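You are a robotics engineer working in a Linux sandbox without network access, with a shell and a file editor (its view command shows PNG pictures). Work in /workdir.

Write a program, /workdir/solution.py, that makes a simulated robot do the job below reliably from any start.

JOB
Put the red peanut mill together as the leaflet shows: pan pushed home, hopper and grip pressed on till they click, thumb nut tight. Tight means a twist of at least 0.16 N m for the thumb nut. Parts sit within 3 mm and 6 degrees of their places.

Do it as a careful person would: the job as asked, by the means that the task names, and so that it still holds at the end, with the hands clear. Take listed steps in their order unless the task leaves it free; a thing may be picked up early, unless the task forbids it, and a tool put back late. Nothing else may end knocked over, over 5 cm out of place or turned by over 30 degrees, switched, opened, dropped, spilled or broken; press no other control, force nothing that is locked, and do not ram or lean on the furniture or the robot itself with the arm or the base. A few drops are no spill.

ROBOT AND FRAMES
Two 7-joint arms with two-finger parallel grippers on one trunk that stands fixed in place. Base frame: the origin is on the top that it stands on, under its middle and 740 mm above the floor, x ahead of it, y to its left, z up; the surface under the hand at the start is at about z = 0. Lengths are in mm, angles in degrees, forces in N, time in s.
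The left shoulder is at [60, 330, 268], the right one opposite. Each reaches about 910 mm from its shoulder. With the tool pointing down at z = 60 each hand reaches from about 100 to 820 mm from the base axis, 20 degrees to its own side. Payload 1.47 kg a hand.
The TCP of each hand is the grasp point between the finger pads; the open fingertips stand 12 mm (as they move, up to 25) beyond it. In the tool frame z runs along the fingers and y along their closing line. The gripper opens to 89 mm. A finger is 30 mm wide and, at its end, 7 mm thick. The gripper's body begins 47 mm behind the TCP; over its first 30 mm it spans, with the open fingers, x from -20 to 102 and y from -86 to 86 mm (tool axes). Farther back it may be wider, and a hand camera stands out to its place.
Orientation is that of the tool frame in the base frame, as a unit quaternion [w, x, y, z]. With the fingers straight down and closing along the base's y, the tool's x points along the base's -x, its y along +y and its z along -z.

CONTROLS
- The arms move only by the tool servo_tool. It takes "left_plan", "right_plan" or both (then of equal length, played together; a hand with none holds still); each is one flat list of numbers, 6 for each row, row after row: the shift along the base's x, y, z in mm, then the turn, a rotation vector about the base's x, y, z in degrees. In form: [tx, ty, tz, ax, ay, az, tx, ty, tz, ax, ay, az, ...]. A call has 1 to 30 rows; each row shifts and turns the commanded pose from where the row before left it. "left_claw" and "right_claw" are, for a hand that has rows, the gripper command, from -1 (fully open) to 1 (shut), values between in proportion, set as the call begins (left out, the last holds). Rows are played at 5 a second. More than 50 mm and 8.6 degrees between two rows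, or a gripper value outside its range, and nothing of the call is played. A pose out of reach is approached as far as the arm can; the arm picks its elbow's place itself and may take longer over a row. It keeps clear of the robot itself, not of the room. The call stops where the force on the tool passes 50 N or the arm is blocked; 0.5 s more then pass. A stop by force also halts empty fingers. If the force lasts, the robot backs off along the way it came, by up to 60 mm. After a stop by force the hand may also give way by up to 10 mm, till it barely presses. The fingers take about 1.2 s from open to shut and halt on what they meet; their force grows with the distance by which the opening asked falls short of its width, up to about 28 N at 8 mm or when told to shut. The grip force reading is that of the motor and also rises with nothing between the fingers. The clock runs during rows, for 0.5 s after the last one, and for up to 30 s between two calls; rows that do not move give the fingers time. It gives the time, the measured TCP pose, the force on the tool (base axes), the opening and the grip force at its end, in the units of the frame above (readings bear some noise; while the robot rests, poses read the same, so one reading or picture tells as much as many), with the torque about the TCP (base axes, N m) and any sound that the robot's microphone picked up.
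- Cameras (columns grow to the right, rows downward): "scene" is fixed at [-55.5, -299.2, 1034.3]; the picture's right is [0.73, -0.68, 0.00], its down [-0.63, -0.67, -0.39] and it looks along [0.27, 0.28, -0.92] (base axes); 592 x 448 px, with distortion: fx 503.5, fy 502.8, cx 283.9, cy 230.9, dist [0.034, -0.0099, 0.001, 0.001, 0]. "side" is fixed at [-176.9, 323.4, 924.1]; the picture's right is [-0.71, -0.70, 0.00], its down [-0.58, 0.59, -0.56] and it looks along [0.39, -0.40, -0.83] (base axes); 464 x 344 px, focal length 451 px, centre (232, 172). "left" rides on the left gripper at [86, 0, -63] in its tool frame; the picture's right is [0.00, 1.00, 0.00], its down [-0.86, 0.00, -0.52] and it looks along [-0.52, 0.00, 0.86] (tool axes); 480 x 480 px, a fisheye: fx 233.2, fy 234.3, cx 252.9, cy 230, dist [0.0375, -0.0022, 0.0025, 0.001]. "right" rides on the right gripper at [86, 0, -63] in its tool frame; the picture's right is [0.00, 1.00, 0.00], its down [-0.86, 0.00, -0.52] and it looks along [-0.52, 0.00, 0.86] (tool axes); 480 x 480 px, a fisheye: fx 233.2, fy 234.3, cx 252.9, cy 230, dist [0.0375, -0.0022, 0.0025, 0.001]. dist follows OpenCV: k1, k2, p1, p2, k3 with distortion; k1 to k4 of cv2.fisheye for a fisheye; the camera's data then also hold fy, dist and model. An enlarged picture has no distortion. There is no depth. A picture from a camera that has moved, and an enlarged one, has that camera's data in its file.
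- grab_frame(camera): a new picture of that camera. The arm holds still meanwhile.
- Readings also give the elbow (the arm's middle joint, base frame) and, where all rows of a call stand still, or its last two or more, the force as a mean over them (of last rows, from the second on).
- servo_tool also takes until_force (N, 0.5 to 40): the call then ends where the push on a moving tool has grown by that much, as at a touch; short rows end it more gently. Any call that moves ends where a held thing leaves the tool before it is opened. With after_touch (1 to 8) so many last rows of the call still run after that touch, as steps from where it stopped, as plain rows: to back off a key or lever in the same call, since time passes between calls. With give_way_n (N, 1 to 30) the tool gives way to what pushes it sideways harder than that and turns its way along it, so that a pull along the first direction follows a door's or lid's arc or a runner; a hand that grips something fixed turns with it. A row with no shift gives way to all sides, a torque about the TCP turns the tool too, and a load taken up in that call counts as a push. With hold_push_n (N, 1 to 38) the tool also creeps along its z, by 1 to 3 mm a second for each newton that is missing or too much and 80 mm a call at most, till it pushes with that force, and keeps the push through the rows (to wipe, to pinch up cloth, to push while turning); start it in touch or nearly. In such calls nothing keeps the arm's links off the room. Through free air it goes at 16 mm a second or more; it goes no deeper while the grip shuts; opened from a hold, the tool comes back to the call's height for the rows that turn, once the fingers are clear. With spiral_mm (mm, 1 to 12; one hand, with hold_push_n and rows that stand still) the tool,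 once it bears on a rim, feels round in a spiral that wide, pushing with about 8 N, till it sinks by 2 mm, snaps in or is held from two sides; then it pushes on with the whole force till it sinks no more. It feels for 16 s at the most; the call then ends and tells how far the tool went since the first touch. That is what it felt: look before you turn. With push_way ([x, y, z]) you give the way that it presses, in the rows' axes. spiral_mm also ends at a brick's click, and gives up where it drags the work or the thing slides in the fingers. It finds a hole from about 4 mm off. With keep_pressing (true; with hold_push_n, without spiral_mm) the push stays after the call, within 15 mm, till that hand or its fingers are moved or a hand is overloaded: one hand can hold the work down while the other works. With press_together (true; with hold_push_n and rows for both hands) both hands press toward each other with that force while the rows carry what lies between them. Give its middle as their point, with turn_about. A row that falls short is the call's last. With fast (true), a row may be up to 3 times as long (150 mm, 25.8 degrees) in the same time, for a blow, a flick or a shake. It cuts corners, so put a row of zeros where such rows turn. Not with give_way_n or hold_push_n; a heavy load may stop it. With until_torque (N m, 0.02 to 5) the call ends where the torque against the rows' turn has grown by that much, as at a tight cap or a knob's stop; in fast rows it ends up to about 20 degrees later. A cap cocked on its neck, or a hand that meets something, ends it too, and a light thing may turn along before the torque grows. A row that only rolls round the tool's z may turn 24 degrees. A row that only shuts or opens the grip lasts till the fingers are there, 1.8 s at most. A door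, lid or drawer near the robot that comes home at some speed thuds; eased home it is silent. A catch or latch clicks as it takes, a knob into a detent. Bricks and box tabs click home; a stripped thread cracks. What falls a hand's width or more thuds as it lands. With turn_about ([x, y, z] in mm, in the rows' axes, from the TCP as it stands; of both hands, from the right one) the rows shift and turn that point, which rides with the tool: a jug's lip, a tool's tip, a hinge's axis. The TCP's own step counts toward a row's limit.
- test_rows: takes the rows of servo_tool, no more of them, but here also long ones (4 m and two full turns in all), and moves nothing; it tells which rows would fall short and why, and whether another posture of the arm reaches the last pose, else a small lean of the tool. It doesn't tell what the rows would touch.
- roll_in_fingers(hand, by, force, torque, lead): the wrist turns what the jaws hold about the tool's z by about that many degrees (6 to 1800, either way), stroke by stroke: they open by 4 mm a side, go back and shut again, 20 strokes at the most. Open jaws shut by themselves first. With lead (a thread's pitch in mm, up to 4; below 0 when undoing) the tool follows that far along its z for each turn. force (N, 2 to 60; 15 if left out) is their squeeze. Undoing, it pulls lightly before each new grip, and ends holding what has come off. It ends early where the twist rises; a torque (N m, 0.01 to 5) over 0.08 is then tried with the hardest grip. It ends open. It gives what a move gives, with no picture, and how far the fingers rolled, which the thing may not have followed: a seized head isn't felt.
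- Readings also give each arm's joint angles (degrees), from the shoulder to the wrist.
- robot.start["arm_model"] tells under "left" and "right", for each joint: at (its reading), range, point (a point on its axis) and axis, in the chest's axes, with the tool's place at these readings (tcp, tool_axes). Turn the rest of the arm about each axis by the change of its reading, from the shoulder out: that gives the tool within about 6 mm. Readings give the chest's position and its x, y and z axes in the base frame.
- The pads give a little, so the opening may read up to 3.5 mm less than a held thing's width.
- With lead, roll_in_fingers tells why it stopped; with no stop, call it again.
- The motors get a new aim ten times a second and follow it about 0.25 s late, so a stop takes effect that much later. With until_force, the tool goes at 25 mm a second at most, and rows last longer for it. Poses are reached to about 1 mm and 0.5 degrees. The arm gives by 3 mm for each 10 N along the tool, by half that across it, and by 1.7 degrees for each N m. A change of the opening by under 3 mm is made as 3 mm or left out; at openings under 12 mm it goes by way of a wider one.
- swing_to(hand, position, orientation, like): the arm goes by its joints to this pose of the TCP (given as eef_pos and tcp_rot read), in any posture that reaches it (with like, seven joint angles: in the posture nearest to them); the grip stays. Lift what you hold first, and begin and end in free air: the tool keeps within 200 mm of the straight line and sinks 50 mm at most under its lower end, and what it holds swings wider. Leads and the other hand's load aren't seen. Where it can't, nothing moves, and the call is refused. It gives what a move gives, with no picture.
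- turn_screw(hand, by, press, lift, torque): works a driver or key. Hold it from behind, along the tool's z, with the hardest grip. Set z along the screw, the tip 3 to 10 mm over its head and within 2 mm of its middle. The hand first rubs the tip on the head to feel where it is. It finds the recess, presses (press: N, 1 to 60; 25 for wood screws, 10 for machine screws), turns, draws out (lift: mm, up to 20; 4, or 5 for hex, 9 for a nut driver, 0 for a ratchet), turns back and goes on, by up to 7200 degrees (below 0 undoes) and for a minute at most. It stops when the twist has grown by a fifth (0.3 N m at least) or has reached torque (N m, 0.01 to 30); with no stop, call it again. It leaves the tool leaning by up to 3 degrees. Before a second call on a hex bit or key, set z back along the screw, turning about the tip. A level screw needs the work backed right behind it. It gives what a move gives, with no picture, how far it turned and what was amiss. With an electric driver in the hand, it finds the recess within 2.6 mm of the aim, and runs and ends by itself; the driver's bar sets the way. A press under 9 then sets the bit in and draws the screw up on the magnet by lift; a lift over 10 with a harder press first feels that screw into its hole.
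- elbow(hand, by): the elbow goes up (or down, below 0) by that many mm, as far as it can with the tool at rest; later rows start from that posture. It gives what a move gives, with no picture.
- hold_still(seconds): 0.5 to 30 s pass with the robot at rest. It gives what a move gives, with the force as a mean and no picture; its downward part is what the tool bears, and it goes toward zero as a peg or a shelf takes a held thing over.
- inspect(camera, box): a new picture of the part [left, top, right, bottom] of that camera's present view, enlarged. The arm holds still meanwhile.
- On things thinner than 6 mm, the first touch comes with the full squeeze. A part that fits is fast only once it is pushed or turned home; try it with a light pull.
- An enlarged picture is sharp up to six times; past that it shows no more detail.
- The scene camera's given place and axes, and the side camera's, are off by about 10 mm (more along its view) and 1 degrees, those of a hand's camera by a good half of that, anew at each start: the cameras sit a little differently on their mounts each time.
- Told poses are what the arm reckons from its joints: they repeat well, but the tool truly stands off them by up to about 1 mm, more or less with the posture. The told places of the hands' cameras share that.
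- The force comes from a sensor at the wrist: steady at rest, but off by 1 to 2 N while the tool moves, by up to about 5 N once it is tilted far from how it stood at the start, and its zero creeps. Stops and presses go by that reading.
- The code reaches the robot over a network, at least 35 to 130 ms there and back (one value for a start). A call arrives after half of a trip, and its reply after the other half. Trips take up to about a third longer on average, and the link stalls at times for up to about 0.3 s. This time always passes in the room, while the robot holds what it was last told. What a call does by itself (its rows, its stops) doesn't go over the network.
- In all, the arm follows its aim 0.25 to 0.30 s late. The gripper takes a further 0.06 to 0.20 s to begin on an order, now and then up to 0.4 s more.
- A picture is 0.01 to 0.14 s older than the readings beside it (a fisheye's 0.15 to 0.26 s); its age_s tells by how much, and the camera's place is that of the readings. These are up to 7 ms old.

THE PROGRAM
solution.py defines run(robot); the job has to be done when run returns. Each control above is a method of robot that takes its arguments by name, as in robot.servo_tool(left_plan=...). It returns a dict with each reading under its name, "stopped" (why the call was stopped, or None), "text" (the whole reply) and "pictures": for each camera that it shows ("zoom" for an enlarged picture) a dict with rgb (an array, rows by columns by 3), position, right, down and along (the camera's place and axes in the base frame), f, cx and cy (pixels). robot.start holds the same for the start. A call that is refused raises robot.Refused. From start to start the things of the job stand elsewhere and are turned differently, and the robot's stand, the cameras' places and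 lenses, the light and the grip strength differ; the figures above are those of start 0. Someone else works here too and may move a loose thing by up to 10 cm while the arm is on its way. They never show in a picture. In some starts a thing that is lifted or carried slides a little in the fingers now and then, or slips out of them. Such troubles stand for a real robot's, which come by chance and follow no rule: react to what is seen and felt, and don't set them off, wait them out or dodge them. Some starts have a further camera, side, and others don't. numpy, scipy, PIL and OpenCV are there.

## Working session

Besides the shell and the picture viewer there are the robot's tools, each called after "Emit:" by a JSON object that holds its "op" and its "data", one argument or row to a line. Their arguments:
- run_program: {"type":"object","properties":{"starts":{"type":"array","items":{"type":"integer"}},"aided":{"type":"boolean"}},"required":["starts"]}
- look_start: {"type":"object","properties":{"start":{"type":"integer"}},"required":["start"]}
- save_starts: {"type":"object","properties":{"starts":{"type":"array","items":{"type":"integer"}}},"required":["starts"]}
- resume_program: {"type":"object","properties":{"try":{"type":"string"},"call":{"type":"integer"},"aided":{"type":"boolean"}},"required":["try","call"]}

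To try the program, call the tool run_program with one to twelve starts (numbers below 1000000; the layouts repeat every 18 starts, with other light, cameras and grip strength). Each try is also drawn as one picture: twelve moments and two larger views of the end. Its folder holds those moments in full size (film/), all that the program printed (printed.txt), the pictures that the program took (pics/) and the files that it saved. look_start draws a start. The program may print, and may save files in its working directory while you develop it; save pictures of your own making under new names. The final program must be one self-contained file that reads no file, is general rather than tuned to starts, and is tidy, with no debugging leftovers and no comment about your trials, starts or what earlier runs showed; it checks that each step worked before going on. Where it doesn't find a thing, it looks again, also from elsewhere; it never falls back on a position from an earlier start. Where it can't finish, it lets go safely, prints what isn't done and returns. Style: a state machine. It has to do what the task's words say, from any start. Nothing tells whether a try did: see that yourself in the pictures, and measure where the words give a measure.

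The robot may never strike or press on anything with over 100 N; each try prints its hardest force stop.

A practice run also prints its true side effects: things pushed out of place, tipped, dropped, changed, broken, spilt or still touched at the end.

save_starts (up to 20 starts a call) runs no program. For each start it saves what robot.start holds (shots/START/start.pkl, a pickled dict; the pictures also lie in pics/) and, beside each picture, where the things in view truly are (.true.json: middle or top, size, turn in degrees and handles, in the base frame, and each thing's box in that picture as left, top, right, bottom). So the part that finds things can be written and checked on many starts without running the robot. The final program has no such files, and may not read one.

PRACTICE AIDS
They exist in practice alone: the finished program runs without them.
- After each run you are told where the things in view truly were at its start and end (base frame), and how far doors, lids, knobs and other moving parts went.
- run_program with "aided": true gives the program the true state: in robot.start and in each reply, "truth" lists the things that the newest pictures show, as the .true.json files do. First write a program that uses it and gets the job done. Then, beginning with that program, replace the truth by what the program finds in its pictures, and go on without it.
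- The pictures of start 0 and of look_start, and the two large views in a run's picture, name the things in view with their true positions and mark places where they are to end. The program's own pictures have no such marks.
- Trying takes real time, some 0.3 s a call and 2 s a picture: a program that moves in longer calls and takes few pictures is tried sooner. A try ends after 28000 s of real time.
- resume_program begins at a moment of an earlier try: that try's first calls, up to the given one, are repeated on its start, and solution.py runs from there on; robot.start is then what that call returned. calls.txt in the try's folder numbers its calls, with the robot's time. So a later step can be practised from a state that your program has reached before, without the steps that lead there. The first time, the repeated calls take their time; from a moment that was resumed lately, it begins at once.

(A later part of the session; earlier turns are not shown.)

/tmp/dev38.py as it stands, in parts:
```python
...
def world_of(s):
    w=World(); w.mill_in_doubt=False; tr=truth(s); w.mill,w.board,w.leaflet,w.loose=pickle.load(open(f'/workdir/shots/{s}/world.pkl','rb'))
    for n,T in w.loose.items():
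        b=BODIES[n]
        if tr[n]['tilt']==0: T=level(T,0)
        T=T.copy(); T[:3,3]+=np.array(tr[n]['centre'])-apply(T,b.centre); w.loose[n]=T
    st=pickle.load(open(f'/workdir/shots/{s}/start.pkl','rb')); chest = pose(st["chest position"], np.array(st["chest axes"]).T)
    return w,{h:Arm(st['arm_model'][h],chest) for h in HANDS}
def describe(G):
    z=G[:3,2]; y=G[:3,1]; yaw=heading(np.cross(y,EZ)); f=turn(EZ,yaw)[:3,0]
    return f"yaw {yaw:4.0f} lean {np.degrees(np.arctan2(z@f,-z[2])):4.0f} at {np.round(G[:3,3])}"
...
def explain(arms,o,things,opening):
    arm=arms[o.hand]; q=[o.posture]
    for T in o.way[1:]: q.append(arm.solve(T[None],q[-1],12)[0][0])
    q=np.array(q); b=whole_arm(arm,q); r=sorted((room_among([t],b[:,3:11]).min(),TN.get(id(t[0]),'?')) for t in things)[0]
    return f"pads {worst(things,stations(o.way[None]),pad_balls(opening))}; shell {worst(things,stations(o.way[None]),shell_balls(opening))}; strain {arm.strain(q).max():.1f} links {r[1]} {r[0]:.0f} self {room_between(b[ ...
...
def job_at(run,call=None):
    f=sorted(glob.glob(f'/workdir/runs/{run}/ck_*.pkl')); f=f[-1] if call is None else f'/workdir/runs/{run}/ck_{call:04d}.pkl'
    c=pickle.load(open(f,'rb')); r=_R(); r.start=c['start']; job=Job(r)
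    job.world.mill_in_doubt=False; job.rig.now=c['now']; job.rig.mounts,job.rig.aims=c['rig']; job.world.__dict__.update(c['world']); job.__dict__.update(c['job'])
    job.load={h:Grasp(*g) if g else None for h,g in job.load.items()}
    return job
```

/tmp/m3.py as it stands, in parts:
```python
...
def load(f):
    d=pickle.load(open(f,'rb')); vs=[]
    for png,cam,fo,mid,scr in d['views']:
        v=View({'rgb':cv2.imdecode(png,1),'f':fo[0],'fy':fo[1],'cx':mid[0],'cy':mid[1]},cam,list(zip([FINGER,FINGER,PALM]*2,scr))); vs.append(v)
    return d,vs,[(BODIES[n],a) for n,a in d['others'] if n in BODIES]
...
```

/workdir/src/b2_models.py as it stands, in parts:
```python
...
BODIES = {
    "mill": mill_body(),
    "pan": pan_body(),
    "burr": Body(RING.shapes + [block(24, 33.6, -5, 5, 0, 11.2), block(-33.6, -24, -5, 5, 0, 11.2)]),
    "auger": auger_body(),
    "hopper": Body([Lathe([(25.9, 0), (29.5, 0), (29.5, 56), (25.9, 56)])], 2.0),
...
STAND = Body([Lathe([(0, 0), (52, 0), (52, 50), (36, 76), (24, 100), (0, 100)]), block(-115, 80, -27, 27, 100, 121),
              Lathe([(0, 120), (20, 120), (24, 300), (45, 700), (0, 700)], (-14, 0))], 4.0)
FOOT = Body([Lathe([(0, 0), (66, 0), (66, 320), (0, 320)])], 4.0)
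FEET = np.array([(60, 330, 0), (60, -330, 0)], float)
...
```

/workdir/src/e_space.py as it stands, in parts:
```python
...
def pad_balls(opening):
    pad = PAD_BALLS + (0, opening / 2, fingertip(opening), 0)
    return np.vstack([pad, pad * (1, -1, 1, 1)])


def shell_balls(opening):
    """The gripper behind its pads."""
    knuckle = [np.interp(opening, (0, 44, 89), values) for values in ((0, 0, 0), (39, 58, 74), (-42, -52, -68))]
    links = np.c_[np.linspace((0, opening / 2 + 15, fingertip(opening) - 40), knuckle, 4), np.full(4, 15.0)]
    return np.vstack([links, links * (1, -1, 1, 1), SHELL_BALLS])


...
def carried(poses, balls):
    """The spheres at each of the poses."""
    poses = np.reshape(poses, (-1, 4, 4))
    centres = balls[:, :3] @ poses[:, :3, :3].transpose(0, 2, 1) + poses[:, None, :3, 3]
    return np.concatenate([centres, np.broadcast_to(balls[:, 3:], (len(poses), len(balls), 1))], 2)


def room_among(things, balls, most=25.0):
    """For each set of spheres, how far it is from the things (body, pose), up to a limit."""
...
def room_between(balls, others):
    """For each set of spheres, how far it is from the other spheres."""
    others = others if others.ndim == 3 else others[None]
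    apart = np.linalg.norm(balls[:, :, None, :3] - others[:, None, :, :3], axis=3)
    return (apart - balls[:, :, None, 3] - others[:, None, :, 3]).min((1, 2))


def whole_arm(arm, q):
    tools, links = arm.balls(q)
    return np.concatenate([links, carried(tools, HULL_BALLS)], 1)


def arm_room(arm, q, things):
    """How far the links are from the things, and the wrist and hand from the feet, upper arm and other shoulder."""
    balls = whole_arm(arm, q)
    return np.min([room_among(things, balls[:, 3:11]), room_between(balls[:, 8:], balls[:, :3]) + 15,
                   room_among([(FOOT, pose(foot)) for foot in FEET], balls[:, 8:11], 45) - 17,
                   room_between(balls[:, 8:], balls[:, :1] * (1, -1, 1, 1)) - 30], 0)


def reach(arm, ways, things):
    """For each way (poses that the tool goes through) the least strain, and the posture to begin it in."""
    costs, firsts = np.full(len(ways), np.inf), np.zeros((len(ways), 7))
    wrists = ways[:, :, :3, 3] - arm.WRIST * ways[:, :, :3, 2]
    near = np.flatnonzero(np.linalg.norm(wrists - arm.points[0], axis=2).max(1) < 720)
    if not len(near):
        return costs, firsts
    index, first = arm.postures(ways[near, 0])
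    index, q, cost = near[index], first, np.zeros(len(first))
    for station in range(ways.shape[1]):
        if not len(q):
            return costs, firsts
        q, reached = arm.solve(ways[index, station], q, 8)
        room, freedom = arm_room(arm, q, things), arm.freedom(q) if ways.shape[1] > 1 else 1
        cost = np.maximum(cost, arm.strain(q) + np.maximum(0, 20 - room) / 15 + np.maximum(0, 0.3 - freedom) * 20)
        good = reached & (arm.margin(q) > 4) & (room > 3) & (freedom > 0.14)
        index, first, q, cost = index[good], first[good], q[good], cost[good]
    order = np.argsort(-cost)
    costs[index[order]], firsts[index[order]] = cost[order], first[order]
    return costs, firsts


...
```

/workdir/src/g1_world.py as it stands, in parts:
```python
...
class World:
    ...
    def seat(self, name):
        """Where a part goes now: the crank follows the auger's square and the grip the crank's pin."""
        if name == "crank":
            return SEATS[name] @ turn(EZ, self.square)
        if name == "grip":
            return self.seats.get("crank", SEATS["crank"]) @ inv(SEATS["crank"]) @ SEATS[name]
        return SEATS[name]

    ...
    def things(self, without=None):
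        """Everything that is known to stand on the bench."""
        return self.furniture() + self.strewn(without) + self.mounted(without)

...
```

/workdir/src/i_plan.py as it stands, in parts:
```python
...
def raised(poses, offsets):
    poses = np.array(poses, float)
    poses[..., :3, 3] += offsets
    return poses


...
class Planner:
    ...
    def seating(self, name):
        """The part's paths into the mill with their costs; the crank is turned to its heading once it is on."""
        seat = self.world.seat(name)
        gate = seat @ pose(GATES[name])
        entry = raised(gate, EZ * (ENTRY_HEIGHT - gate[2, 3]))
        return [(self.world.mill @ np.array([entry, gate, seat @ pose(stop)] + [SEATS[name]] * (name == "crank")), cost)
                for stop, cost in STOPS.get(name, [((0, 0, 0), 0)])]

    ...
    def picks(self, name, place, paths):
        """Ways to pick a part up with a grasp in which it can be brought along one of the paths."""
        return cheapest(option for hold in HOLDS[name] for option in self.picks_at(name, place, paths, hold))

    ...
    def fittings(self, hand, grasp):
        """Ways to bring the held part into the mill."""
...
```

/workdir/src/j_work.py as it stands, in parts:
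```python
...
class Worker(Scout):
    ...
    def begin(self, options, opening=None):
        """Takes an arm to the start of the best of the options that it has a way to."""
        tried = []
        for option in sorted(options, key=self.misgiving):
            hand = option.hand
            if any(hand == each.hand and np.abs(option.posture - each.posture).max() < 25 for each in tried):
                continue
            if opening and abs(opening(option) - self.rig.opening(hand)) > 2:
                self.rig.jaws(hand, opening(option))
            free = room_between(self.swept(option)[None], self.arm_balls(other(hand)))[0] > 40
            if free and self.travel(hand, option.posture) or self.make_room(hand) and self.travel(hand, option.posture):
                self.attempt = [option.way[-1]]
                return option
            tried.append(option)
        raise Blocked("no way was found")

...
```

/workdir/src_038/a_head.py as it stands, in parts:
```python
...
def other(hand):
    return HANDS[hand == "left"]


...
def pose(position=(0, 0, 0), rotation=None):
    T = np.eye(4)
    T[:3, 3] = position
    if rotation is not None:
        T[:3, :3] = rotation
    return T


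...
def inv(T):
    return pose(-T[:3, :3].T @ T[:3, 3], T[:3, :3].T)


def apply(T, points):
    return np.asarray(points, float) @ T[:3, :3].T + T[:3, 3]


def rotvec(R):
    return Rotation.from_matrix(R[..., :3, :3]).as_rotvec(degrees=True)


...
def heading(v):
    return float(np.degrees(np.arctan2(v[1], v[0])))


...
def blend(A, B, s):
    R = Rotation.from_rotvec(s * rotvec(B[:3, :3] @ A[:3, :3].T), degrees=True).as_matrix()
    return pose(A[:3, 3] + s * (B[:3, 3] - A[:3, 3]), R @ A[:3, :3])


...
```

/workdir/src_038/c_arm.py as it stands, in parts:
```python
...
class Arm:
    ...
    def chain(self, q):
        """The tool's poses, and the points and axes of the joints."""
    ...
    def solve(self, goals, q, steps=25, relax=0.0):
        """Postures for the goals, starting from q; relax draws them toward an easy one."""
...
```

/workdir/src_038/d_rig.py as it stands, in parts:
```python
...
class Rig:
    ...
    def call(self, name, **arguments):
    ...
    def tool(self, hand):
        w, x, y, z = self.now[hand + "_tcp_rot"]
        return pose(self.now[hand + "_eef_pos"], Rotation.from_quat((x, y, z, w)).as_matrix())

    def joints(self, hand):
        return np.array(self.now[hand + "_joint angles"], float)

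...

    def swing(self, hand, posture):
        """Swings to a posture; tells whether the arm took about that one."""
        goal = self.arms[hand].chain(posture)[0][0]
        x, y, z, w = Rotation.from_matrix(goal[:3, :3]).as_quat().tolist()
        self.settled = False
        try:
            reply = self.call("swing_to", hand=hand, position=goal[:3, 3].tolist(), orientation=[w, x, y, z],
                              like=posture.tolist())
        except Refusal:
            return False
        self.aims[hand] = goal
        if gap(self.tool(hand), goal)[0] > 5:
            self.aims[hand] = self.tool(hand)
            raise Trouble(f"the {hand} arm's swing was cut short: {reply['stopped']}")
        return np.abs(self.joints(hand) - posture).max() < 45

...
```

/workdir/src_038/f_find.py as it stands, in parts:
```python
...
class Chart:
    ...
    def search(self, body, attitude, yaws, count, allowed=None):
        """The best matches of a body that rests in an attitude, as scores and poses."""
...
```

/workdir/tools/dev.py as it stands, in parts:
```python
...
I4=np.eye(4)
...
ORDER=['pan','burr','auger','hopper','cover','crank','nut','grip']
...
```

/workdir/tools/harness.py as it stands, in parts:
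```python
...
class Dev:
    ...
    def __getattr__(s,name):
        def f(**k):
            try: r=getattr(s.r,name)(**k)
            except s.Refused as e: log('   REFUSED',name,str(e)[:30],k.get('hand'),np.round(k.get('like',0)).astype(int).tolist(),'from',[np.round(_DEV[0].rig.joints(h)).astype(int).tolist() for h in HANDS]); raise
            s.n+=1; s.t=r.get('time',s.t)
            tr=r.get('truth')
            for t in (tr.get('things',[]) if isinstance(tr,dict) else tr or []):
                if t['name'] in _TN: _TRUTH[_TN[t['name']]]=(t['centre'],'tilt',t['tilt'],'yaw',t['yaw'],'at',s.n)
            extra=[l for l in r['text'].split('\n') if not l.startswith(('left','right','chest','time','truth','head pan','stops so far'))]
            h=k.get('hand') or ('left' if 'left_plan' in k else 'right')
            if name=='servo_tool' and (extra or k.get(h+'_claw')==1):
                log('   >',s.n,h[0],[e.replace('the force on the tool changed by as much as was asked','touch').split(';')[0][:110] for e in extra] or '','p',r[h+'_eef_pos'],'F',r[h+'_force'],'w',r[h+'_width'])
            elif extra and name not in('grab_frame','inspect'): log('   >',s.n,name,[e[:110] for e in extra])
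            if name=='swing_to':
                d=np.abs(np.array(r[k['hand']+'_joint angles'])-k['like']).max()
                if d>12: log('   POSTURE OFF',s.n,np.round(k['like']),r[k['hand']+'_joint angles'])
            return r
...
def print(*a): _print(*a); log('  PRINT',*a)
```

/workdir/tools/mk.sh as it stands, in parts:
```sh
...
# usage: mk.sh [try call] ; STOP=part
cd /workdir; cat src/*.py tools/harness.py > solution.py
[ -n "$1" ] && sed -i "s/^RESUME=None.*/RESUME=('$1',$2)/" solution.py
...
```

```bash
cd /workdir; export OMP_NUM_THREADS=1 OPENBLAS_NUM_THREADS=1; cat > /tmp/p3.py <<'E'
exec(open('/workdir/tools/dev.py').read())
job=job_at('038_start82',271); arm=job.rig.arms['right']; q=job.rig.joints('right')
def per(b,foot): return np.round([room_among([(FOOT,pose(foot))],b[:,i:i+1],200)[0]+16 for i in range(4,11)])
b=whole_arm(arm,q); print(per(b,FEET[1]), b[0,4:11,2].round(), [round(room_between(b[:,i:i+1],b[:,:1])[0]) for i in range(4,11)])
out,st=pickle.load(open('runs/041_start77/probe.pkl','rb'))
k=0
for o in out:
    if o['target']!=(60,-330) or not o['row'] or o['row']<3 or 'meet' not in o['why']: continue
    S=o['S']; T=raised(S,o['d']*8*(o['row']-1.5))
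    q=o['q'][None]
    for s in np.linspace(0,1,8): q,ok=arm.solve(blend(arm.chain(o['q'])[0][0],S,s)[None],q,10)
    for s in np.linspace(0,1,12): q,ok=arm.solve(blend(S,T,s)[None],q,10)
    b=whole_arm(arm,q); fx=[(FOOT,pose(FEET[1]))]
    if room_among(fx,carried(T,pad_balls(88.8)),200)[0]>7 and room_among(fx,carried(T,shell_balls(88.8)),200)[0]>0:
        k+=1
        if k%2: print(o['yaw'],o['lean'],o['z'],per(b,FEET[1]),q[0].round(),round(room_between(b[:,8:],b[:,:3])[0]))
E
python3 /tmp/p3.py; cat > /tmp/p4.py <<'E'
exec(open(sys.argv[1] if (sys:=__import__('sys')) else 0).read())
for s in (0,3):
    w,arms=world_of(s); pl=Planner(arms,w); n='pan'; things=w.things(n); print(w.mill[:3,3],heading(w.mill[:3,0]),w.loose[n][:3,3])
    o=pl.picks(n,w.loose[n],pl.seating(n))
    for e in o[:2]:
        print(e.hand,round(e.cost,1),describe(e.detail.pose),explain(arms,e,things,e.detail.width+14), e.way[0][:3,3],e.way[2][:3,3])
        f=pl.fittings(e.hand,e.detail)[0]; print('    fit',round(f.cost,1),explain(arms,f,things,e.detail.width+14),f.way[0][:3,3])
E
python3 /tmp/p4.py /tmp/dev38.py; python3 /tmp/p4.py tools/dev.py
```

```text
[178. 120.  77.  71.  87. 147. 113.] [541. 466. 396. 330. 269. 213. 173.] [149, 100, 65, 51, 56, 123, 103]
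-180 30 40 [184. 123.  68.  47.  65. 142. 118.] [ 36. -23. -13. 173.   9.  55.  18.] 37
-180 30 260 [200. 183. 173. 163. 165. 186. 133.] [ 36. -52. -11. 152.   7. 106.  32.] -14
-150 30 40 [186. 126.  70.  46.  63. 140. 115.] [ 44. -25.  -9. 173.   0.  58.   7.] 37
-150 60 40 [189. 156. 145. 158. 168. 214. 164.] [ 46.  13. -10. 153.   7.  74.  -1.] 103
-90 30 40 [186. 126.  70.  46.  63. 140. 117.] [ 66. -24.  -1. 173. -15.  57. -13.] 37
-90 60 260 [216. 199. 179. 181. 196. 216. 164.] [ 68. -23.   7. 144. -13. 117. -16.] -12
-60 -75 160 [187. 134.  97.  92. 111. 150. 110.] [   7.  -12.  -31.  164.   33.   93. -160.] 17
-60 -30 40 [171. 131.  92.  55.  49. 124. 121.] [  14.  -49.   -6.  173.   28.   56. -129.] 37
-60 30 260 [194. 175. 163. 150. 149. 172. 123.] [ 73. -54.   7. 155. -15. 104. -46.] -10
-60 60 260 [216. 189. 161. 155. 166. 190. 141.] [ 85. -30.  10. 150. -23. 113. -28.] -6
-30 -75 260 [216. 180. 158. 160. 177. 202. 153.] [  14.  -18.  -21.  149.   24.  117. -156.] -6
-30 -30 40 [183. 127.  72.  45.  60. 142. 128.] [  30.  -30.  -19.  173.   15.   52. -146.] 37
0 -75 40 [203. 189. 194. 206. 211. 216. 186.] [   9.   28.    6.  142.   13.   84. -174.] 97
0 -30 40 [184. 122.  68.  47.  65. 142. 118.] [  38.  -23.  -15.  173.    8.   55. -161.] 37
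0 -30 260 [199. 182. 171. 163. 165. 186. 133.] [  39.  -53.  -13.  152.    6.  106. -146.] -14
30 -75 40 [203. 188. 193. 205. 210. 216. 182.] [  22.   29.   11.  142.    0.   84. -174.] 86
30 -60 40 [188. 161. 153. 163. 171. 214. 164.] [ 142.  -36. -115.  152.  -22.   79. -150.] 56
60 -75 260 [216. 195. 184. 194. 214. 216. 174.] [ 72. -10. -15. 141.  -5. 124. 174.] -23
60 0 40 [183. 132.  78.  46.  55. 140. 149.] [ 38. -35.  13. 173.  13.  33. 157.] 37
90 -75 260 [216. 195. 183. 193. 214. 216. 179.] [ 85. -10.  -8. 141. -15. 122. 170.] -12
90 -60 260 [216. 200. 180. 183. 198. 216. 164.] [ 82. -23.  -6. 144. -14. 118. 169.] -12
90 -30 160 [182. 150. 116.  88.  84. 133.  99.] [ 62. -48.   6. 166.  -8.  89. 157.] -17
120 -75 40 [202. 186. 191. 202. 207. 216. 190.] [ 88.  28.  -1. 143. -31.  83. 174.] 125
120 -60 40 [181. 139. 120. 128. 135. 181. 138.] [ 88.   9.   2. 159. -28.  70. 174.] 67
120 -30 40 [186. 131.  76.  45.  58. 138. 125.] [ 72. -31.   5. 173. -22.  55. 152.] 37
120 30 40 [172. 132.  92.  55.  49. 123. 122.] [ 12. -48.  -2. 173.  33.  56.  48.] 37
150 -30 40 [181. 134.  85.  49.  52. 127. 130.] [ 78. -40.  -3. 173. -41.  52. 136.] 37
150 60 40 [181. 140. 121. 130. 137. 181. 138.] [ 22.  10. -21. 159.  30.  72.   3.] 101
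[264.23 -20.27   7.97] -91.61731798424199 [124.15 155.58   1.81]
right 3.8 yaw   90 lean  -15 at [ -0. -24.  42.] pads table 11.5; shell ? 25.0; strain 0.6 links stand 6 self 273 q [84, 23, 1, 120, 2, 45, -127] [ 94.12 147.   167.59] [ 96.34 143.2   39.59]
    fit 1.6 pads mill 15.8; shell mill 11.9; strain 0.8 links ? 25 self 139 q [78, -4, -13, 152, 21, 39, -130] [119.27 -16.18 234.12]
right 5.2 yaw   90 lean  -15 at [-0.  4. 29.] pads table 6.3; shell ? 25.0; strain 0.6 links stand 16 self 279 q [84, 26, -2, 115, 4, 46, -131] [120.17 161.32 158.99] [122.38 157.53  30.99]
    fit 3.1 pads mill 7.6; shell mill 3.9; strain 0.7 links mill 24 self 148 q [76, -1, -11, 151, 23, 38, -133] [147.27 -16.97 220.99]
[331.26  78.24   7.94] 77.51961523033326 [180.37 218.45   0.  ]
right 2.9 yaw  -90 lean  -15 at [ -0. -29.  40.] pads board 3.7; shell ? 25.0; strain 0.7 links ? 25 self 289 q [69, 31, 1, 109, 22, 41, -101] [206.61 206.16 167.65] [206.61 206.16  39.65]
    fit 1.5 pads mill 17.6; shell mill 11.3; strain 0.8 links ? 25 self 299 q [43, 32, -2, 102, 16, 57, -136] [477.69  45.82 231.59]
right 4.2 yaw  -90 lean  -30 at [-0.  8. 30.] pads board 4.3; shell board 24.5; strain 1.0 links ? 25 self 291 q [66, 34, 5, 107, 41, 44, -117] [172.73 222.03 157.63] [172.73 222.03  29.63]
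    fit 2.1 pads mill 6.9; shell leaflet 19.0; strain 0.9 links ? 25 self 309 q [38, 39, 1, 93, 24, 70, -142] [441.16  53.91 221.57]
[264.23 -20.27   7.97] -91.61731798424199 [124.15 155.58   1.81]
left 11.7 yaw   90 lean  -15 at [ -0. -24.  42.] pads table 11.5; shell ? 25.0; strain 7.9 links ? 25 self 28 q [50, -7, 14, 162, -159, -21, 74] [ 94.12 147.   167.59] [ 96.34 143.2   39.59]
    fit 1.3 pads mill 15.8; shell mill 11.9; strain 0.6 links ? 25 self 172 q [78, 2, -10, 145, 22, 41, -131] [119.27 -16.18 234.12]
left 13.6 yaw   90 lean  -15 at [-0.  4. 29.] pads table 6.3; shell ? 25.0; strain 7.9 links ? 25 self 23 q [43, -5, 9, 163, -157, -20, 61] [120.17 161.32 158.99] [122.38 157.53  30.99]
    fit 2.9 pads mill 7.6; shell mill 3.9; strain 0.6 links mill 24 self 182 q [75, 5, -8, 145, 23, 39, -134] [147.27 -16.97 220.99]
[331.26  78.24   7.94] 77.51961523033326 [180.37 218.45   0.  ]
left 9.4 yaw  -90 lean  -30 at [-0.  8. 30.] pads board 4.3; shell board 24.5; strain 5.1 links ? 25 self 38 q [65, -11, -30, 166, 0, 52, -169] [189.19 212.72 157.63] [172.73 222.03  29.63]
    fit 3.5 pads mill 6.9; shell leaflet 19.0; strain 2.3 links ? 25 self 281 q [30, 33, 2, 103, 9, 74, -165] [441.16  53.91 221.57]
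left 10.6 yaw  -90 lean  -30 at [-0. 22. 34.] pads table 10.1; shell foot 13.4; strain 5.2 links ? 25 self 27 q [64, -15, -29, 169, -2, 54, -167] [187.75 211.64 162.36] [160.79 227.63  34.36]
    fit 3.8 pads mill 11.6; shell mill 8.0; strain 2.3 links ? 25 self 278 q [31, 30, 2, 106, 10, 73, -165] [428.28  56.76 226.3 ]
```

```bash
cd /workdir; export OMP_NUM_THREADS=1 OPENBLAS_NUM_THREADS=1; cat > /tmp/p3.py <<'E'
exec(open('/workdir/tools/dev.py').read())
import re
job=job_at('038_start82',271); arm=job.rig.arms['right']; q=job.rig.joints('right'); fx=[(FOOT,pose(f)) for f in FEET]
print('82 stop: shell',room_among(fx,carried(job.rig.tool('right'),shell_balls(44.8)))+16,'pads',room_among(fx,carried(job.rig.tool('right'),pad_balls(44.8)))+16)
out,st=pickle.load(open('runs/041_start77/probe.pkl','rb')); v=[]
for o in out:
    if o['target']!=(60,330) or not o['row'] or o['row']<3 or 'other' not in o['why']: continue
    S=o['S']; T=raised(S,o['d']*8*(o['row']-1.5)); q=o['q'][None]
    for s in np.linspace(0,1,8): q,ok=arm.solve(blend(arm.chain(o['q'])[0][0],S,s)[None],q,10)
    for s in np.linspace(0,1,12): q,ok=arm.solve(blend(S,T,s)[None],q,10)
    b=whole_arm(arm,q); v.append(room_between(b[:,8:],b[:,:1]*(1,-1,1,1))[0])
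print('other shoulder at boundary',np.percentile(v,[0,10,25,50,75,90,100]))
seen=set()
for f in sorted(glob.glob('runs/03[6-8]_start*/log.txt')):
    for l in open(f):
        m=re.search(r'REFUSED swing_to .* (left|right) (\[.*?\]) from (.*)',l)
        if not m: continue
        h,q,fr=m[1],np.array(eval(m[2]),float),np.array(eval(m[3]),float); key=(f,tuple(q//15))
        if key in seen: continue
        seen.add(key); a=job.rig.arms[h]; b=whole_arm(a,q); T=a.chain(q)[0][0]; ob=whole_arm(job.rig.arms[other(h)],fr[int(h=='left')])[0]
        print(f[9:16],h,q.astype(int).tolist(),'tcp',T[:3,3].round().tolist(),'wrist-foot',round(room_among(fx,b[:,8:11],200)[0]+16),'shell-foot',round(room_among(fx,carried(T,shell_balls(60)),200)[0]+16),'self',round(room_between(b[:,8:],b[:,:3])[0]),'osh',round(room_between(b[:,8:],b[:,:1]*(1,-1,1,1))[0]),'other',round(room_between(b,ob)[0]),'stand',round(room_among([(STAND,I4)],b,200)[0]))
E
python3 /tmp/p3.py; grep -c REFUSED runs/03[6-8]_start*/log.txt | grep -v ":0"; grep REFUSED runs/036_start65/log.txt | head -5
```

```text
82 stop: shell [25.91] pads [41.]
other shoulder at boundary [-16.43   2.77  14.31  26.19  31.21  41.25  45.89]
start55 right [69, 36, -6, 76, 4, 69, 88] tcp [329.0, 243.0, 171.0] wrist-foot 190 shell-foot 172 self 315 osh 126 other -29 stand 74
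start55 right [90, 8, -8, 100, -41, 96, 119] tcp [283.0, 74.0, 325.0] wrist-foot 163 shell-foot 157 self 291 osh 143 other 106 stand 16
start55 right [90, 9, -9, 106, -40, 90, 124] tcp [283.0, 70.0, 276.0] wrist-foot 131 shell-foot 137 self 283 osh 119 other 92 stand 21
start55 left [54, 1, 3, 80, 23, 82, -8] tcp [270.0, -161.0, 495.0] wrist-foot 216 shell-foot 216 self 312 osh 228 other 24 stand 145
start70 left [80, -13, 2, 135, -28, 29, -107] tcp [156.0, -168.0, 276.0] wrist-foot 186 shell-foot 82 self 219 osh 48 other 47 stand 15
start70 left [82, 7, -1, 125, 21, 32, -100] tcp [121.0, -206.0, 168.0] wrist-foot 109 shell-foot 53 self 252 osh 10 other 10 stand 29
start70 right [55, -14, 3, 129, 123, 25, -17] tcp [333.0, 164.0, 399.0] wrist-foot 216 shell-foot 216 self 239 osh 215 other 170 stand 139
start70 right [57, -9, -8, 134, 116, 24, -35] tcp [399.0, 102.0, 296.0] wrist-foot 216 shell-foot 216 self 223 osh 293 other 262 stand 181
start77 right [66, 21, 3, 116, 74, 62, -130] tcp [87.0, 230.0, 161.0] wrist-foot 150 shell-foot 30 self 268 osh 13 other 12 stand 90
start77 right [85, 9, -5, 132, 110, 38, -136] tcp [71.0, 226.0, 163.0] wrist-foot 164 shell-foot 47 self 229 osh 19 other 19 stand 33
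start77 right [68, 22, 5, 142, -39, -46, 10] tcp [77.0, 222.0, 155.0] wrist-foot 173 shell-foot 56 self 194 osh 25 other 24 stand 54
start77 right [3, 54, 77, 128, -152, 13, 93] tcp [78.0, 222.0, 156.0] wrist-foot 173 shell-foot 55 self 227 osh 24 other 23 stand 55
start77 right [68, 21, 5, 141, -40, -45, 12] tcp [77.0, 227.0, 165.0] wrist-foot 169 shell-foot 52 self 199 osh 21 other 21 stand 56
start77 right [42, 19, 14, 115, 44, 27, -99] tcp [373.0, 191.0, 154.0] wrist-foot 216 shell-foot 216 self 270 osh 193 other 93 stand 153
start83 right [79, 15, -3, 113, 7, 38, -19] tcp [189.0, 233.0, 167.0] wrist-foot 100 shell-foot 61 self 273 osh 19 other 19 stand 51
start83 left [81, 15, -2, 110, 11, 57, -105] tcp [129.0, -187.0, 158.0] wrist-foot 79 shell-foot 48 self 277 osh 11 other 11 stand 37
start83 left [82, 15, -3, 110, 11, 57, 75] tcp [129.0, -187.0, 158.0] wrist-foot 79 shell-foot 48 self 277 osh 11 other 11 stand 36
start83 left [84, 9, 1, 121, 10, 44, -71] tcp [84.0, -183.0, 152.0] wrist-foot 81 shell-foot 49 self 261 osh 8 other 8 stand 7
start83 left [81, 9, 4, 121, 9, 44, 110] tcp [86.0, -182.0, 153.0] wrist-foot 81 shell-foot 52 self 261 osh 16 other 16 stand 9
start83 left [93, 26, -24, 99, -137, -48, 91] tcp [84.0, -184.0, 163.0] wrist-foot 128 shell-foot 42 self 238 osh 8 other 8 stand 24
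start83 right [80, -35, -3, 148, 67, 18, -66] tcp [158.0, 117.0, 373.0] wrist-foot 177 shell-foot 187 self 165 osh 139 other 138 stand 57
start83 right [55, -23, -14, 134, 21, 83, -122] tcp [227.0, -66.0, 269.0] wrist-foot 216 shell-foot 194 self 156 osh 296 other 248 stand 136
start83 right [87, -30, -8, 126, 74, 7, -83] tcp [211.0, 154.0, 569.0] wrist-foot 216 shell-foot 216 self 249 osh 254 other 71 stand 62
start83 right [109, -38, -11, 118, 62, -13, 7] tcp [158.0, 93.0, 745.0] wrist-foot 216 shell-foot 216 self 265 osh 392 other 179 stand 45
start83 right [80, -24, -1, 114, 58, 13, 54] tcp [178.0, 186.0, 644.0] wrist-foot 216 shell-foot 216 self 271 osh 282 other 61 stand 40
start83 right [53, -52, -7, 129, 38, 75, 70] tcp [169.0, -38.0, 516.0] wrist-foot 216 shell-foot 216 self 226 osh 343 other 253 stand 98
start83 right [95, -20, -17, 143, 67, 15, 40] tcp [167.0, 156.0, 294.0] wrist-foot 202 shell-foot 144 self 189 osh 89 other 89 stand 52
start83 right [88, -33, -11, 120, 46, 50, 39] tcp [77.0, 122.0, 557.0] wrist-foot 216 shell-foot 216 self 262 osh 233 other 118 stand 23
start83 right [75, -22, 0, 117, 77, 32, 33] tcp [136.0, 203.0, 570.0] wrist-foot 216 shell-foot 216 self 267 osh 203 other 35 stand 55
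start83 right [58, -9, 22, 131, 79, 12, -44] tcp [179.0, 216.0, 312.0] wrist-foot 216 shell-foot 82 self 233 osh 42 other 42 stand 21
start83 right [70, -10, 9, 118, 99, -4, -32] tcp [257.0, 218.0, 446.0] wrist-foot 216 shell-foot 212 self 265 osh 170 other 33 stand 33
start83 right [75, -28, -1, 130, 76, 18, -27] tcp [198.0, 163.0, 501.0] wrist-foot 216 shell-foot 216 self 236 osh 200 other 77 stand 65
start83 right [77, -18, -6, 120, 86, 24, -47] tcp [218.0, 209.0, 512.0] wrist-foot 216 shell-foot 216 self 262 osh 197 other 30 stand 84
start83 right [69, -6, 9, 137, 88, 25, -79] tcp [135.0, 189.0, 229.0] wrist-foot 210 shell-foot 96 self 213 osh 39 other 39 stand 38
start83 right [55, 3, -9, 132, 70, 15, -59] tcp [449.0, 59.0, 191.0] wrist-foot 216 shell-foot 216 self 229 osh 315 other 182 stand 174
start83 right [83, -23, -18, 121, 64, 24, 25] tcp [280.0, 163.0, 530.0] wrist-foot 216 shell-foot 216 self 261 osh 251 other 38 stand 136
start83 left [133, -19, 12, 118, -35, 107, -59] tcp [-80.0, 56.0, 384.0] wrist-foot 216 shell-foot 214 self 189 osh 294 other 196 stand 2
start83 left [133, 31, -15, 57, -28, 126, -53] tcp [-83.0, -117.0, 384.0] wrist-foot 216 shell-foot 172 self 251 osh 144 other 119 stand 41
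runs/036_start65/log.txt:40
runs/037_start55/log.txt:4
runs/037_start70/log.txt:4
runs/038_start77/log.txt:35
runs/038_start83/log.txt:24
   REFUSED swing_to it found no way there; nothing moved [  81.   15.   -2.  110.   11.   57. -105.]
   REFUSED swing_to it found no way there; nothing moved [ 84.   9.   1. 121.  10.  44. -71.]
   REFUSED swing_to it found no way there; nothing moved [ 82.  15.  -3. 110.  12.  57.  74.]
   REFUSED swing_to it found no way there; nothing moved [ 83.   9.   2. 121.  10.  44. 109.]
   REFUSED swing_to it found no way there; nothing moved [  85.   31.  -15.  100. -125.  -64.   71.]
```

```bash
cd /workdir; sed -n '/REFUSED/,+1p' runs/038_start83/log.txt | cut -c1-200 | sed 's/swing_to it found no way there; nothing//' | head -50; grep -B12 -m1 REFUSED runs/038_start83/log.txt | cut -c1-160
```

```text
   REFUSED  right [79, 15, -3, 113, 7, 38, -19] from [[-12, -32, -19, 124, 4, 92, -108], [5, -15, -18, 125, 30, 102, 46]]
   begin right cost 2.9 w59 yaw 180 lean 15 at [ 5.  -0.  30.7] q [73, 29, -2, 87, 16, 69, 65]
   REFUSED  left [81, 15, -2, 110, 11, 57, -105] from [[46, -7, -2, 121, -2, 72, 13], [-6, -26, -22, 119, 2, 94, -125]]
   REFUSED  left [82, 15, -3, 110, 11, 57, 75] from [[46, -7, -2, 121, -2, 72, 13], [-6, -26, -22, 119, 2, 94, -125]]
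   REFUSED  left [84, 9, 1, 121, 10, 44, -71] from [[69, -10, 8, 134, 15, 67, -12], [-6, -26, -22, 119, 2, 94, -125]]
   REFUSED  left [81, 9, 4, 121, 9, 44, 110] from [[69, -10, 8, 134, 15, 67, -11], [-6, -26, -22, 119, 2, 94, -125]]
   REFUSED  left [93, 26, -24, 99, -137, -48, 91] from [[75, -12, -27, 103, -123, -50, 61], [-6, -26, -22, 119, 2, 94, -125]]
   begin right cost 12.3 w29 yaw 165 lean -30 at [-0.3  0.1 29.6] q [127, -7, 2, 154, 155, -64, -20]
   REFUSED  right [80, -35, -3, 148, 67, 18, -66] from [[16, -28, -6, 131, -14, 87, 132], [102, -50, 10, 156, 113, -38, -8]]
   REFUSED  right [55, -23, -14, 134, 21, 83, -122] from [[16, -28, -6, 131, -14, 87, 132], [102, -50, 10, 156, 113, -38, -8]]
   REFUSED  right [87, -30, -8, 126, 74, 7, -83] from [[16, -28, -6, 131, -14, 87, 132], [115, -39, -2, 112, 127, -61, -43]]
392 crank set_down (sim 640, real 1150)
   REFUSED  right [109, -38, -11, 118, 62, -13, 7] from [[16, -28, -6, 131, -14, 87, 132], [115, -39, -2, 112, 127, -61, -43]]
   REFUSED  right [80, -24, -1, 114, 58, 13, 54] from [[16, -28, -6, 131, -14, 87, 132], [94, -34, -13, 117, 115, -24, -8]]
   REFUSED  right [53, -52, -7, 129, 38, 75, 70] from [[16, -28, -6, 131, -14, 87, 132], [94, -34, -13, 117, 115, -24, -8]]
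   REFUSED  right [95, -20, -17, 143, 67, 15, 40] from [[16, -28, -6, 131, -14, 87, 132], [94, -34, -13, 117, 115, -24, -8]]
   REFUSED  right [88, -33, -11, 120, 46, 50, 39] from [[16, -28, -6, 131, -14, 87, 132], [94, -34, -13, 117, 115, -24, -8]]
   REFUSED  right [75, -22, 0, 117, 77, 32, 33] from [[16, -28, -6, 131, -14, 87, 132], [94, -34, -13, 117, 115, -24, -8]]
   REFUSED  right [58, -9, 22, 131, 79, 12, -44] from [[16, -28, -6, 131, -14, 87, 132], [94, -34, -13, 117, 115, -24, -8]]
   REFUSED  right [70, -10, 9, 118, 99, -4, -32] from [[16, -28, -6, 131, -14, 87, 132], [94, -34, -13, 117, 115, -24, -8]]
   REFUSED  right [75, -28, -1, 130, 76, 18, -27] from [[16, -28, -6, 131, -14, 87, 132], [94, -34, -13, 117, 115, -24, -8]]
   REFUSED  right [77, -18, -6, 120, 86, 24, -47] from [[16, -28, -6, 131, -14, 87, 132], [94, -34, -13, 117, 115, -24, -8]]
   REFUSED  right [69, -6, 9, 137, 88, 25, -79] from [[16, -28, -6, 131, -14, 87, 132], [94, -34, -13, 117, 115, -24, -8]]
   REFUSED  right [55, 3, -9, 132, 70, 15, -59] from [[16, -28, -6, 131, -14, 87, 132], [94, -34, -13, 117, 115, -24, -8]]
   REFUSED  right [83, -23, -18, 121, 64, 24, 25] from [[16, -28, -6, 131, -14, 87, 132], [94, -34, -13, 117, 115, -24, -8]]
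   begin right cost 3.8 to [   9.7 -222.5    1.6] tilt 0 q [80, 32, -13, 85, -17, 83, 133]
   REFUSED  left [133, -19, 12, 118, -35, 107, -59] from [[102, -33, 49, 142, 5, 103, 23], [55, 0, -1, 120, 22, 97, 32]]
   REFUSED  left [133, 31, -15, 57, -28, 126, -53] from [[102, -33, 49, 142, 5, 103, 23], [55, 0, -1, 120, 22, 97, 32]]
   measure 279 hopper [0.61, 0.72] w0.60 n356 [ 0.7 -0.2 -0.2] [-0.2 -0.4 -0. ] [0.46/483 [-0.1 -0.2 -0.3]] [0.46/503 [-0.6  1.1 -1.2]]
   ease 289 -17.9:0.3 -16.8:0.2 -14.1:0.5 -12.2:0.7 -10.0:0.2 -8.1:0.3 -5.8:0.4 -4.3:0.3/F0,2 -3.3:0.6/F3,0
291 hopper verify (sim 456, real 744)
   verify 294 hopper [0.72, 0.76] w0.72 n515 [-0.4  0.3  1.9] [ 0.1 -0.   0. ] [0.45/474 [ 0.5 -0.8 -0.1]] [0.47/385 [-0.1 -0.2 -0.8]]
294 hopper press (sim 457, real 748)
   begin left cost 0.1 (46, 0) q [73, -10, -5, 122, -1, 68, -5]
   > 308 l ['heard: snap'] p [224.6, -61.8, 160.8] F [-2.2, 3.1, 22.4] w 44.9
   ease 308 -1.6:0.2 -0.3:0.1 -0.2:0.4/F3,1 -0.1:0.8/F7,2 0.1:0.9/F10,2 0.2:1.5/F16,3 0.6:1.8/F18,3 1.7:1.2/F23,4
   > 309 l ['stopped in row 1 (left hand): the held thing left the tool'] p [222.6, -57.9, 161.7] F [-0.1, -0.3, 0.1] w 45.6
311 hopper verify (sim 481, real 788)
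   verify 313 hopper [0.77] w0.76 n269 [-0.2  0.1  1. ] [ 0.  -0.1 -0. ] [0.48/569 [-0.2 -1.  -0.1]]
313 cover pick (sim 482, real 791)
   REFUSED swing_to it found no way there; nothing right [79, 15, -3, 113, 7, 38, -19] from [[-12, -32, -19, 124, 4, 92, -108], [5, -15, -18, 125, 30, 102, 46]]
```

```bash
cd /workdir; export OMP_NUM_THREADS=1 OPENBLAS_NUM_THREADS=1; python3 - <<'E'
p='src/e_space.py'; s=open(p).read()
old=s[s.index('def arm_room'):s.index('def reach')]
new='''def arm_room(arm, q, things):
    """How far the links are from the things, and the wrist and hand from the upper arm and the other shoulder."""
    balls = whole_arm(arm, q)
    return np.min([room_among(things, balls[:, 3:11]), room_between(balls[:, 8:], balls[:, :3]) + 12,
                   room_between(balls[:, 8:], balls[:, :1] * (1, -1, 1, 1)) - 10], 0)


'''
s=s.replace(old,new); open(p,'w').write(s)
E
cat > /tmp/p4.py <<'E'
exec(open('tools/dev.py').read())
def osh(arm,o):
    q=[o.posture]
    for T in o.way[1:]: q.append(arm.solve(T[None],q[-1],12)[0][0])
    b=whole_arm(arm,np.array(q)); return room_between(b[:,8:],b[:,:1]*(1,-1,1,1)).round()
for s in range(18):
  w,arms=world_of(s); pl=Planner(arms,w)
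  for n in ORDER:
    things=w.things(n); p=apply(w.loose[n],BODIES[n].centre)
    if min(np.linalg.norm((p-FEET)[:,:2],axis=1))<200:
      o=pl.picks(n,w.loose[n],pl.seating(n)); print(s,n,p.round())
      for e in o[:2]:
        print('    ',e.hand,round(e.cost,1),describe(e.detail.pose)[:20],e.posture.round().astype(int).tolist(), e.way[0][:3,3].round(),osh(arms[e.hand],e))
    del w.loose[n]; w.seats[n]=w.seat(n)
E
python3 /tmp/p4.py
```

```text
0 pan [140. 167.  23.]
     right 3.8 yaw   90 lean  -15 a [84, 11, 1, 112, 2, 64, -126] [ 94. 147. 168.] [19. 34. 35.]
     left 11.7 yaw   90 lean  -15 a [49, -30, 15, 154, -163, -51, 82] [ 94. 147. 168.] [325. 330. 326.]
0 burr [  91. -144.   12.]
     left 5.6 yaw   60 lean  -45 a [66, 11, 1, 121, 49, 68, -127] [  96. -143.  168.] [ 59.  83. 103.]
     left 5.6 yaw   75 lean  -45 a [71, 4, -2, 130, 58, 57, -122] [  96. -142.  168.] [ 76.  84. 103.]
0 auger [ 250. -306.   54.]
     right 1.6 yaw  -15 lean   30 a [23, -27, -11, 143, -5, 94, 0] [ 259. -304.  221.] [494. 498. 506.]
     right 1.6 yaw  -30 lean   30 a [18, -27, -12, 143, -1, 94, 9] [ 259. -306.  221.] [507. 511. 519.]
0 hopper [229. 263.  36.]
     right 1.3 yaw -165 lean    0 a [78, 31, -5, 81, 3, 69, 57] [229. 263. 194.] [36. 40. 51.]
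     right 1.3 yaw  180 lean    0 a [78, 31, -5, 81, 3, 69, 72] [229. 263. 194.] [30. 36. 51.]
2 hopper [254. 306.  36.]
     right 1.6 yaw  -90 lean  -15 a [74, 29, -2, 88, 8, 49, -23] [254. 302. 194.] [29. 56. 76.]
     right 1.7 yaw  -75 lean  -15 a [71, 30, -1, 86, 11, 52, -41] [255. 302. 194.] [40. 64. 83.]
3 pan [160. 228.  18.]
     right 3.3 yaw   90 lean    0 a [81, 20, -5, 102, 2, 58, 100] [189. 213. 163.] [19. 25. 30.]
     right 3.5 yaw  -90 lean  -15 a [70, 19, -1, 104, 18, 57, -95] [207. 206. 168.] [18. 38. 68.]
3 grip [ 122. -156.   14.]
     right 3.2 yaw  180 lean  -45 a [79, -17, -4, 146, -4, 87, 0] [ 123. -142.  164.] [227. 215. 217.]
     right 3.3 yaw -165 lean  -45 a [71, -14, -6, 144, 1, 88, -18] [ 140. -145.  163.] [257. 247. 243.]
4 burr [169. 193.  12.]
     left 4.0 yaw  135 lean   45 a [75, -15, -4, 147, -14, 92, -13] [169. 188. 168.] [241. 234. 238.]
     left 4.2 yaw  120 lean   45 a [82, -19, -3, 151, -19, 91, -18] [168. 188. 168.] [236. 228. 232.]
5 auger [ 209. -246.   54.]
     left 1.4 yaw   60 lean  -15 a [77, 14, -3, 105, 9, 48, -27] [ 211. -241.  223.] [28. 33. 48.]
     left 1.5 yaw  150 lean    0 a [79, 25, -5, 85, 2, 70, 68] [ 213. -245.  219.] [31. 25. 36.]
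6 burr [ 150. -204.   16.]
     right 3.7 yaw  120 lean   45 a [78, -19, -5, 148, -11, 92, 6] [ 151. -185.  172.] [245. 243. 250.]
     right 3.7 yaw  135 lean   45 a [84, -19, -3, 150, -16, 93, 1] [ 150. -187.  172.] [231. 233. 238.]
6 grip [ 200. -308.   22.]
     left 4.3 yaw  180 lean  -60 a [73, 23, -1, 103, 21, 35, 123] [ 227. -287.  169.] [37. 39. 66.]
     left 4.4 yaw   15 lean   60 a [64, 33, 4, 86, 25, 54, -55] [ 240. -301.  172.] [47. 58. 75.]
7 burr [ 187. -195.   20.]
     right 3.7 yaw  -45 lean   45 a [37, -16, -10, 146, 13, 92, 18] [ 192. -195.  176.] [381. 395. 409.]
     right 3.7 yaw   60 lean   45 a [80, -22, -3, 151, -23, 91, -23] [ 185. -190.  176.] [245. 236. 239.]
7 grip [ 248. -397.   16.]
     left 4.4 yaw    0 lean   45 a [79, 37, -4, 88, 1, 23, 2] [ 243. -385.  166.] [19. 31. 34.]
     left 4.5 yaw    0 lean   60 a [79, 47, -4, 63, 2, 52, 1] [ 245. -391.  167.] [28. 28. 26.]
8 nut [205. 353.  12.]
9 pan [155. 188.  24.]
     right 2.1 yaw   90 lean    0 a [87, 9, -10, 116, -7, 55, 122] [186. 155. 174.] [52. 68. 70.]
     right 3.1 yaw   90 lean    0 a [86, 12, -6, 113, -7, 54, 126] [163. 175. 162.] [24. 42. 40.]
10 auger [ 180. -355.   15.]
     right 8.6 yaw  -30 lean   90 a [-2, -22, -17, 149, -6, 84, -87] [ 245. -407.  162.] [598. 584. 578.]
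     right 9.2 yaw  -15 lean   45 a [-31, -23, -24, 155, 20, 85, -125] [ 234. -402.  165.] [632. 626. 632.]
11 burr [ 257. -340.   19.]
     right 2.9 yaw   30 lean   45 a [16, -17, -13, 143, -11, 89, -34] [ 269. -357.  175.] [553. 561. 558.]
     right 3.0 yaw   15 lean   45 a [11, -11, -15, 139, -5, 92, -30] [ 268. -362.  174.] [565. 574. 568.]
11 cover [188. 240.  17.]
     right 2.7 yaw -165 lean    0 a [80, 24, -5, 95, 2, 61, 59] [205. 233. 166.] [25. 23. 29.]
     right 2.7 yaw  180 lean    0 a [80, 24, -5, 95, 2, 61, 74] [205. 233. 166.] [26. 23. 29.]
11 crank [ 123. -187.   19.]
     left 3.1 yaw    0 lean  -15 a [75, 9, 3, 119, 12, 50, -108] [ 132. -168.  160.] [28. 43. 59.]
     left 3.3 yaw  180 lean   15 a [81, 9, -3, 119, 13, 50, 71] [ 132. -168.  160.] [28. 43. 59.]
12 auger [ 157. -497.   15.]
     right 3.4 yaw  180 lean  -60 a [-40, -18, -19, 145, -4, 82, 28] [ 176. -528.  165.] [756. 762. 768.]
     right 3.5 yaw    0 lean   60 a [-37, -19, -22, 145, -5, 82, -151] [ 176. -528.  165.] [712. 715. 720.]
14 auger [ 174. -190.   46.]
     left 1.1 yaw -105 lean    0 a [82, 13, -5, 104, 1, 63, 97] [ 174. -190.  211.] [37. 34. 47.]
     left 1.1 yaw -120 lean    0 a [82, 13, -5, 104, 1, 63, 82] [ 174. -190.  211.] [27. 36. 47.]
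14 grip [  53. -205.   14.]
     right 5.2 yaw   15 lean   15 a [134, -7, 5, 152, -31, 95, 142] [  47. -145.  161.] [314. 377. 402.]
     right 5.6 yaw   15 lean   30 a [124, -20, 6, 155, -27, 88, 132] [  54. -145.  163.] [305. 366. 394.]
16 auger [ 126. -224.   15.]
     left 7.8 yaw  180 lean  -90 a [82, 8, -3, 122, 2, 41, -84] [ 158. -182.  160.] [23. 19. 32.]
     left 8.0 yaw   15 lean   90 a [79, -3, 3, 142, -7, 17, 107] [ 131. -157.  163.] [54. 37. 54.]
16 cover [138. 197.   9.]
     right 2.4 yaw -105 lean    0 a [83, 14, -4, 111, 1, 55, 4] [154. 183. 158.] [20. 22. 26.]
     right 2.5 yaw -120 lean    0 a [84, 14, -4, 111, 1, 55, 19] [154. 183. 158.] [19. 22. 26.]
17 burr [ 214. -254.   20.]
     right 3.7 yaw -135 lean   45 a [45, -14, -9, 144, -7, 95, -5] [ 218. -250.  176.] [418. 412. 409.]
     right 3.8 yaw -120 lean   45 a [51, -16, -8, 146, -12, 94, -10] [ 217. -250.  176.] [375. 368. 370.]
```

```bash
cd /workdir; python3 - <<'E'
p='src/d_rig.py'; s=open(p).read()
old="    def swing(self, hand, posture):"
new='''    def can_follow(self, hand, way):
        """Whether the robot would take the hand straight through some poses."""
        rows = [np.r_[(b - a)[:3, 3], rotvec(b @ inv(a))] for a, b in itertools.pairwise([self.aims[hand], *way])]
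        return "fall short" not in self.call("test_rows", **{hand + "_plan": np.ravel(rows).tolist()})["text"]

    def swing(self, hand, posture):'''
s=s.replace(old,new); open(p,'w').write(s)
p='src/j_work.py'; s=open(p).read()
old="""                self.attempt = [option.way[-1]]
                return option
"""
new="""                if self.rig.can_follow(hand, option.way[1:]):
                    self.attempt = [option.way[-1]]
                    return option
"""
assert old in s; s=s.replace(old,new); open(p,'w').write(s)
p='tools/harness.py'; s=open(p).read()
s=s.replace("            h=k.get('hand') or","            extra+=[l[6:] for l in r['text'].split('\\n') if 'out of reach' in l or 'fall short' in l]; extra=[e for e in extra if 'every row is in reach' not in e]\n            h=k.get('hand') or")
open(p,'w').write(s)
E
tools/mk.sh 038_start77 497
```

```text
built
```

Emit:
{"op": "resume_program", "data": {
  "try": "038_start77",
  "call": 497
}}

```text
start 77: the program ran to its end; ended at 1245 s after 224 calls; force stops 0; side effects: none; picture: runs/042_start77/film.png
truly, at the start (base frame, mm): peanut mill middle [290.0, -34.0, 90.0], turned -90.0 degrees; catch pan middle [278.0, 94.0, 26.0], turned -5.0 degrees; ring burr middle [185.0, -161.0, 17.0], turned -105.0 degrees; auger middle [209.0, -246.0, 54.0], turned 98.0 degrees; hopper cover middle [145.0, 120.0, 9.0], turned -49.0 degrees; crank middle [370.0, -189.0, 26.0], turned 47.0 degrees; hopper middle [420.0, 89.0, 36.0], turned -115.0 degrees; thumb nut middle [477.0, -188.0, 16.0], turned 6.0 degrees; crank grip middle [270.0, -276.0, 22.0], turned 11.0 degrees; mill leaflet middle [609.0, -13.0, 133.0], turned -91.0 degrees; mill board middle [340.0, -34.0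, 12.0], turned -90.0 degrees
truly, at the end (base frame, mm): peanut mill middle [290.0, -34.0, 90.0], turned -90.0 degrees; catch pan middle [293.0, -34.0, 36.0], turned -90.0 degrees; ring burr middle [310.0, -34.0, 82.0], turned -89.0 degrees; auger middle [311.0, -34.0, 116.0], turned -179.0 degrees; hopper cover middle [311.0, -34.0, 140.0], turned 67.0 degrees; crank middle [311.0, -70.0, 163.0], turned -89.0 degrees; hopper middle [310.0, -34.0, 110.0], turned -144.0 degrees; thumb nut middle [310.0, -34.0, 169.0], turned -56.0 degrees; crank grip middle [312.0, -110.0, 177.0], turned 2.0 degrees
The mill is assembled.
```

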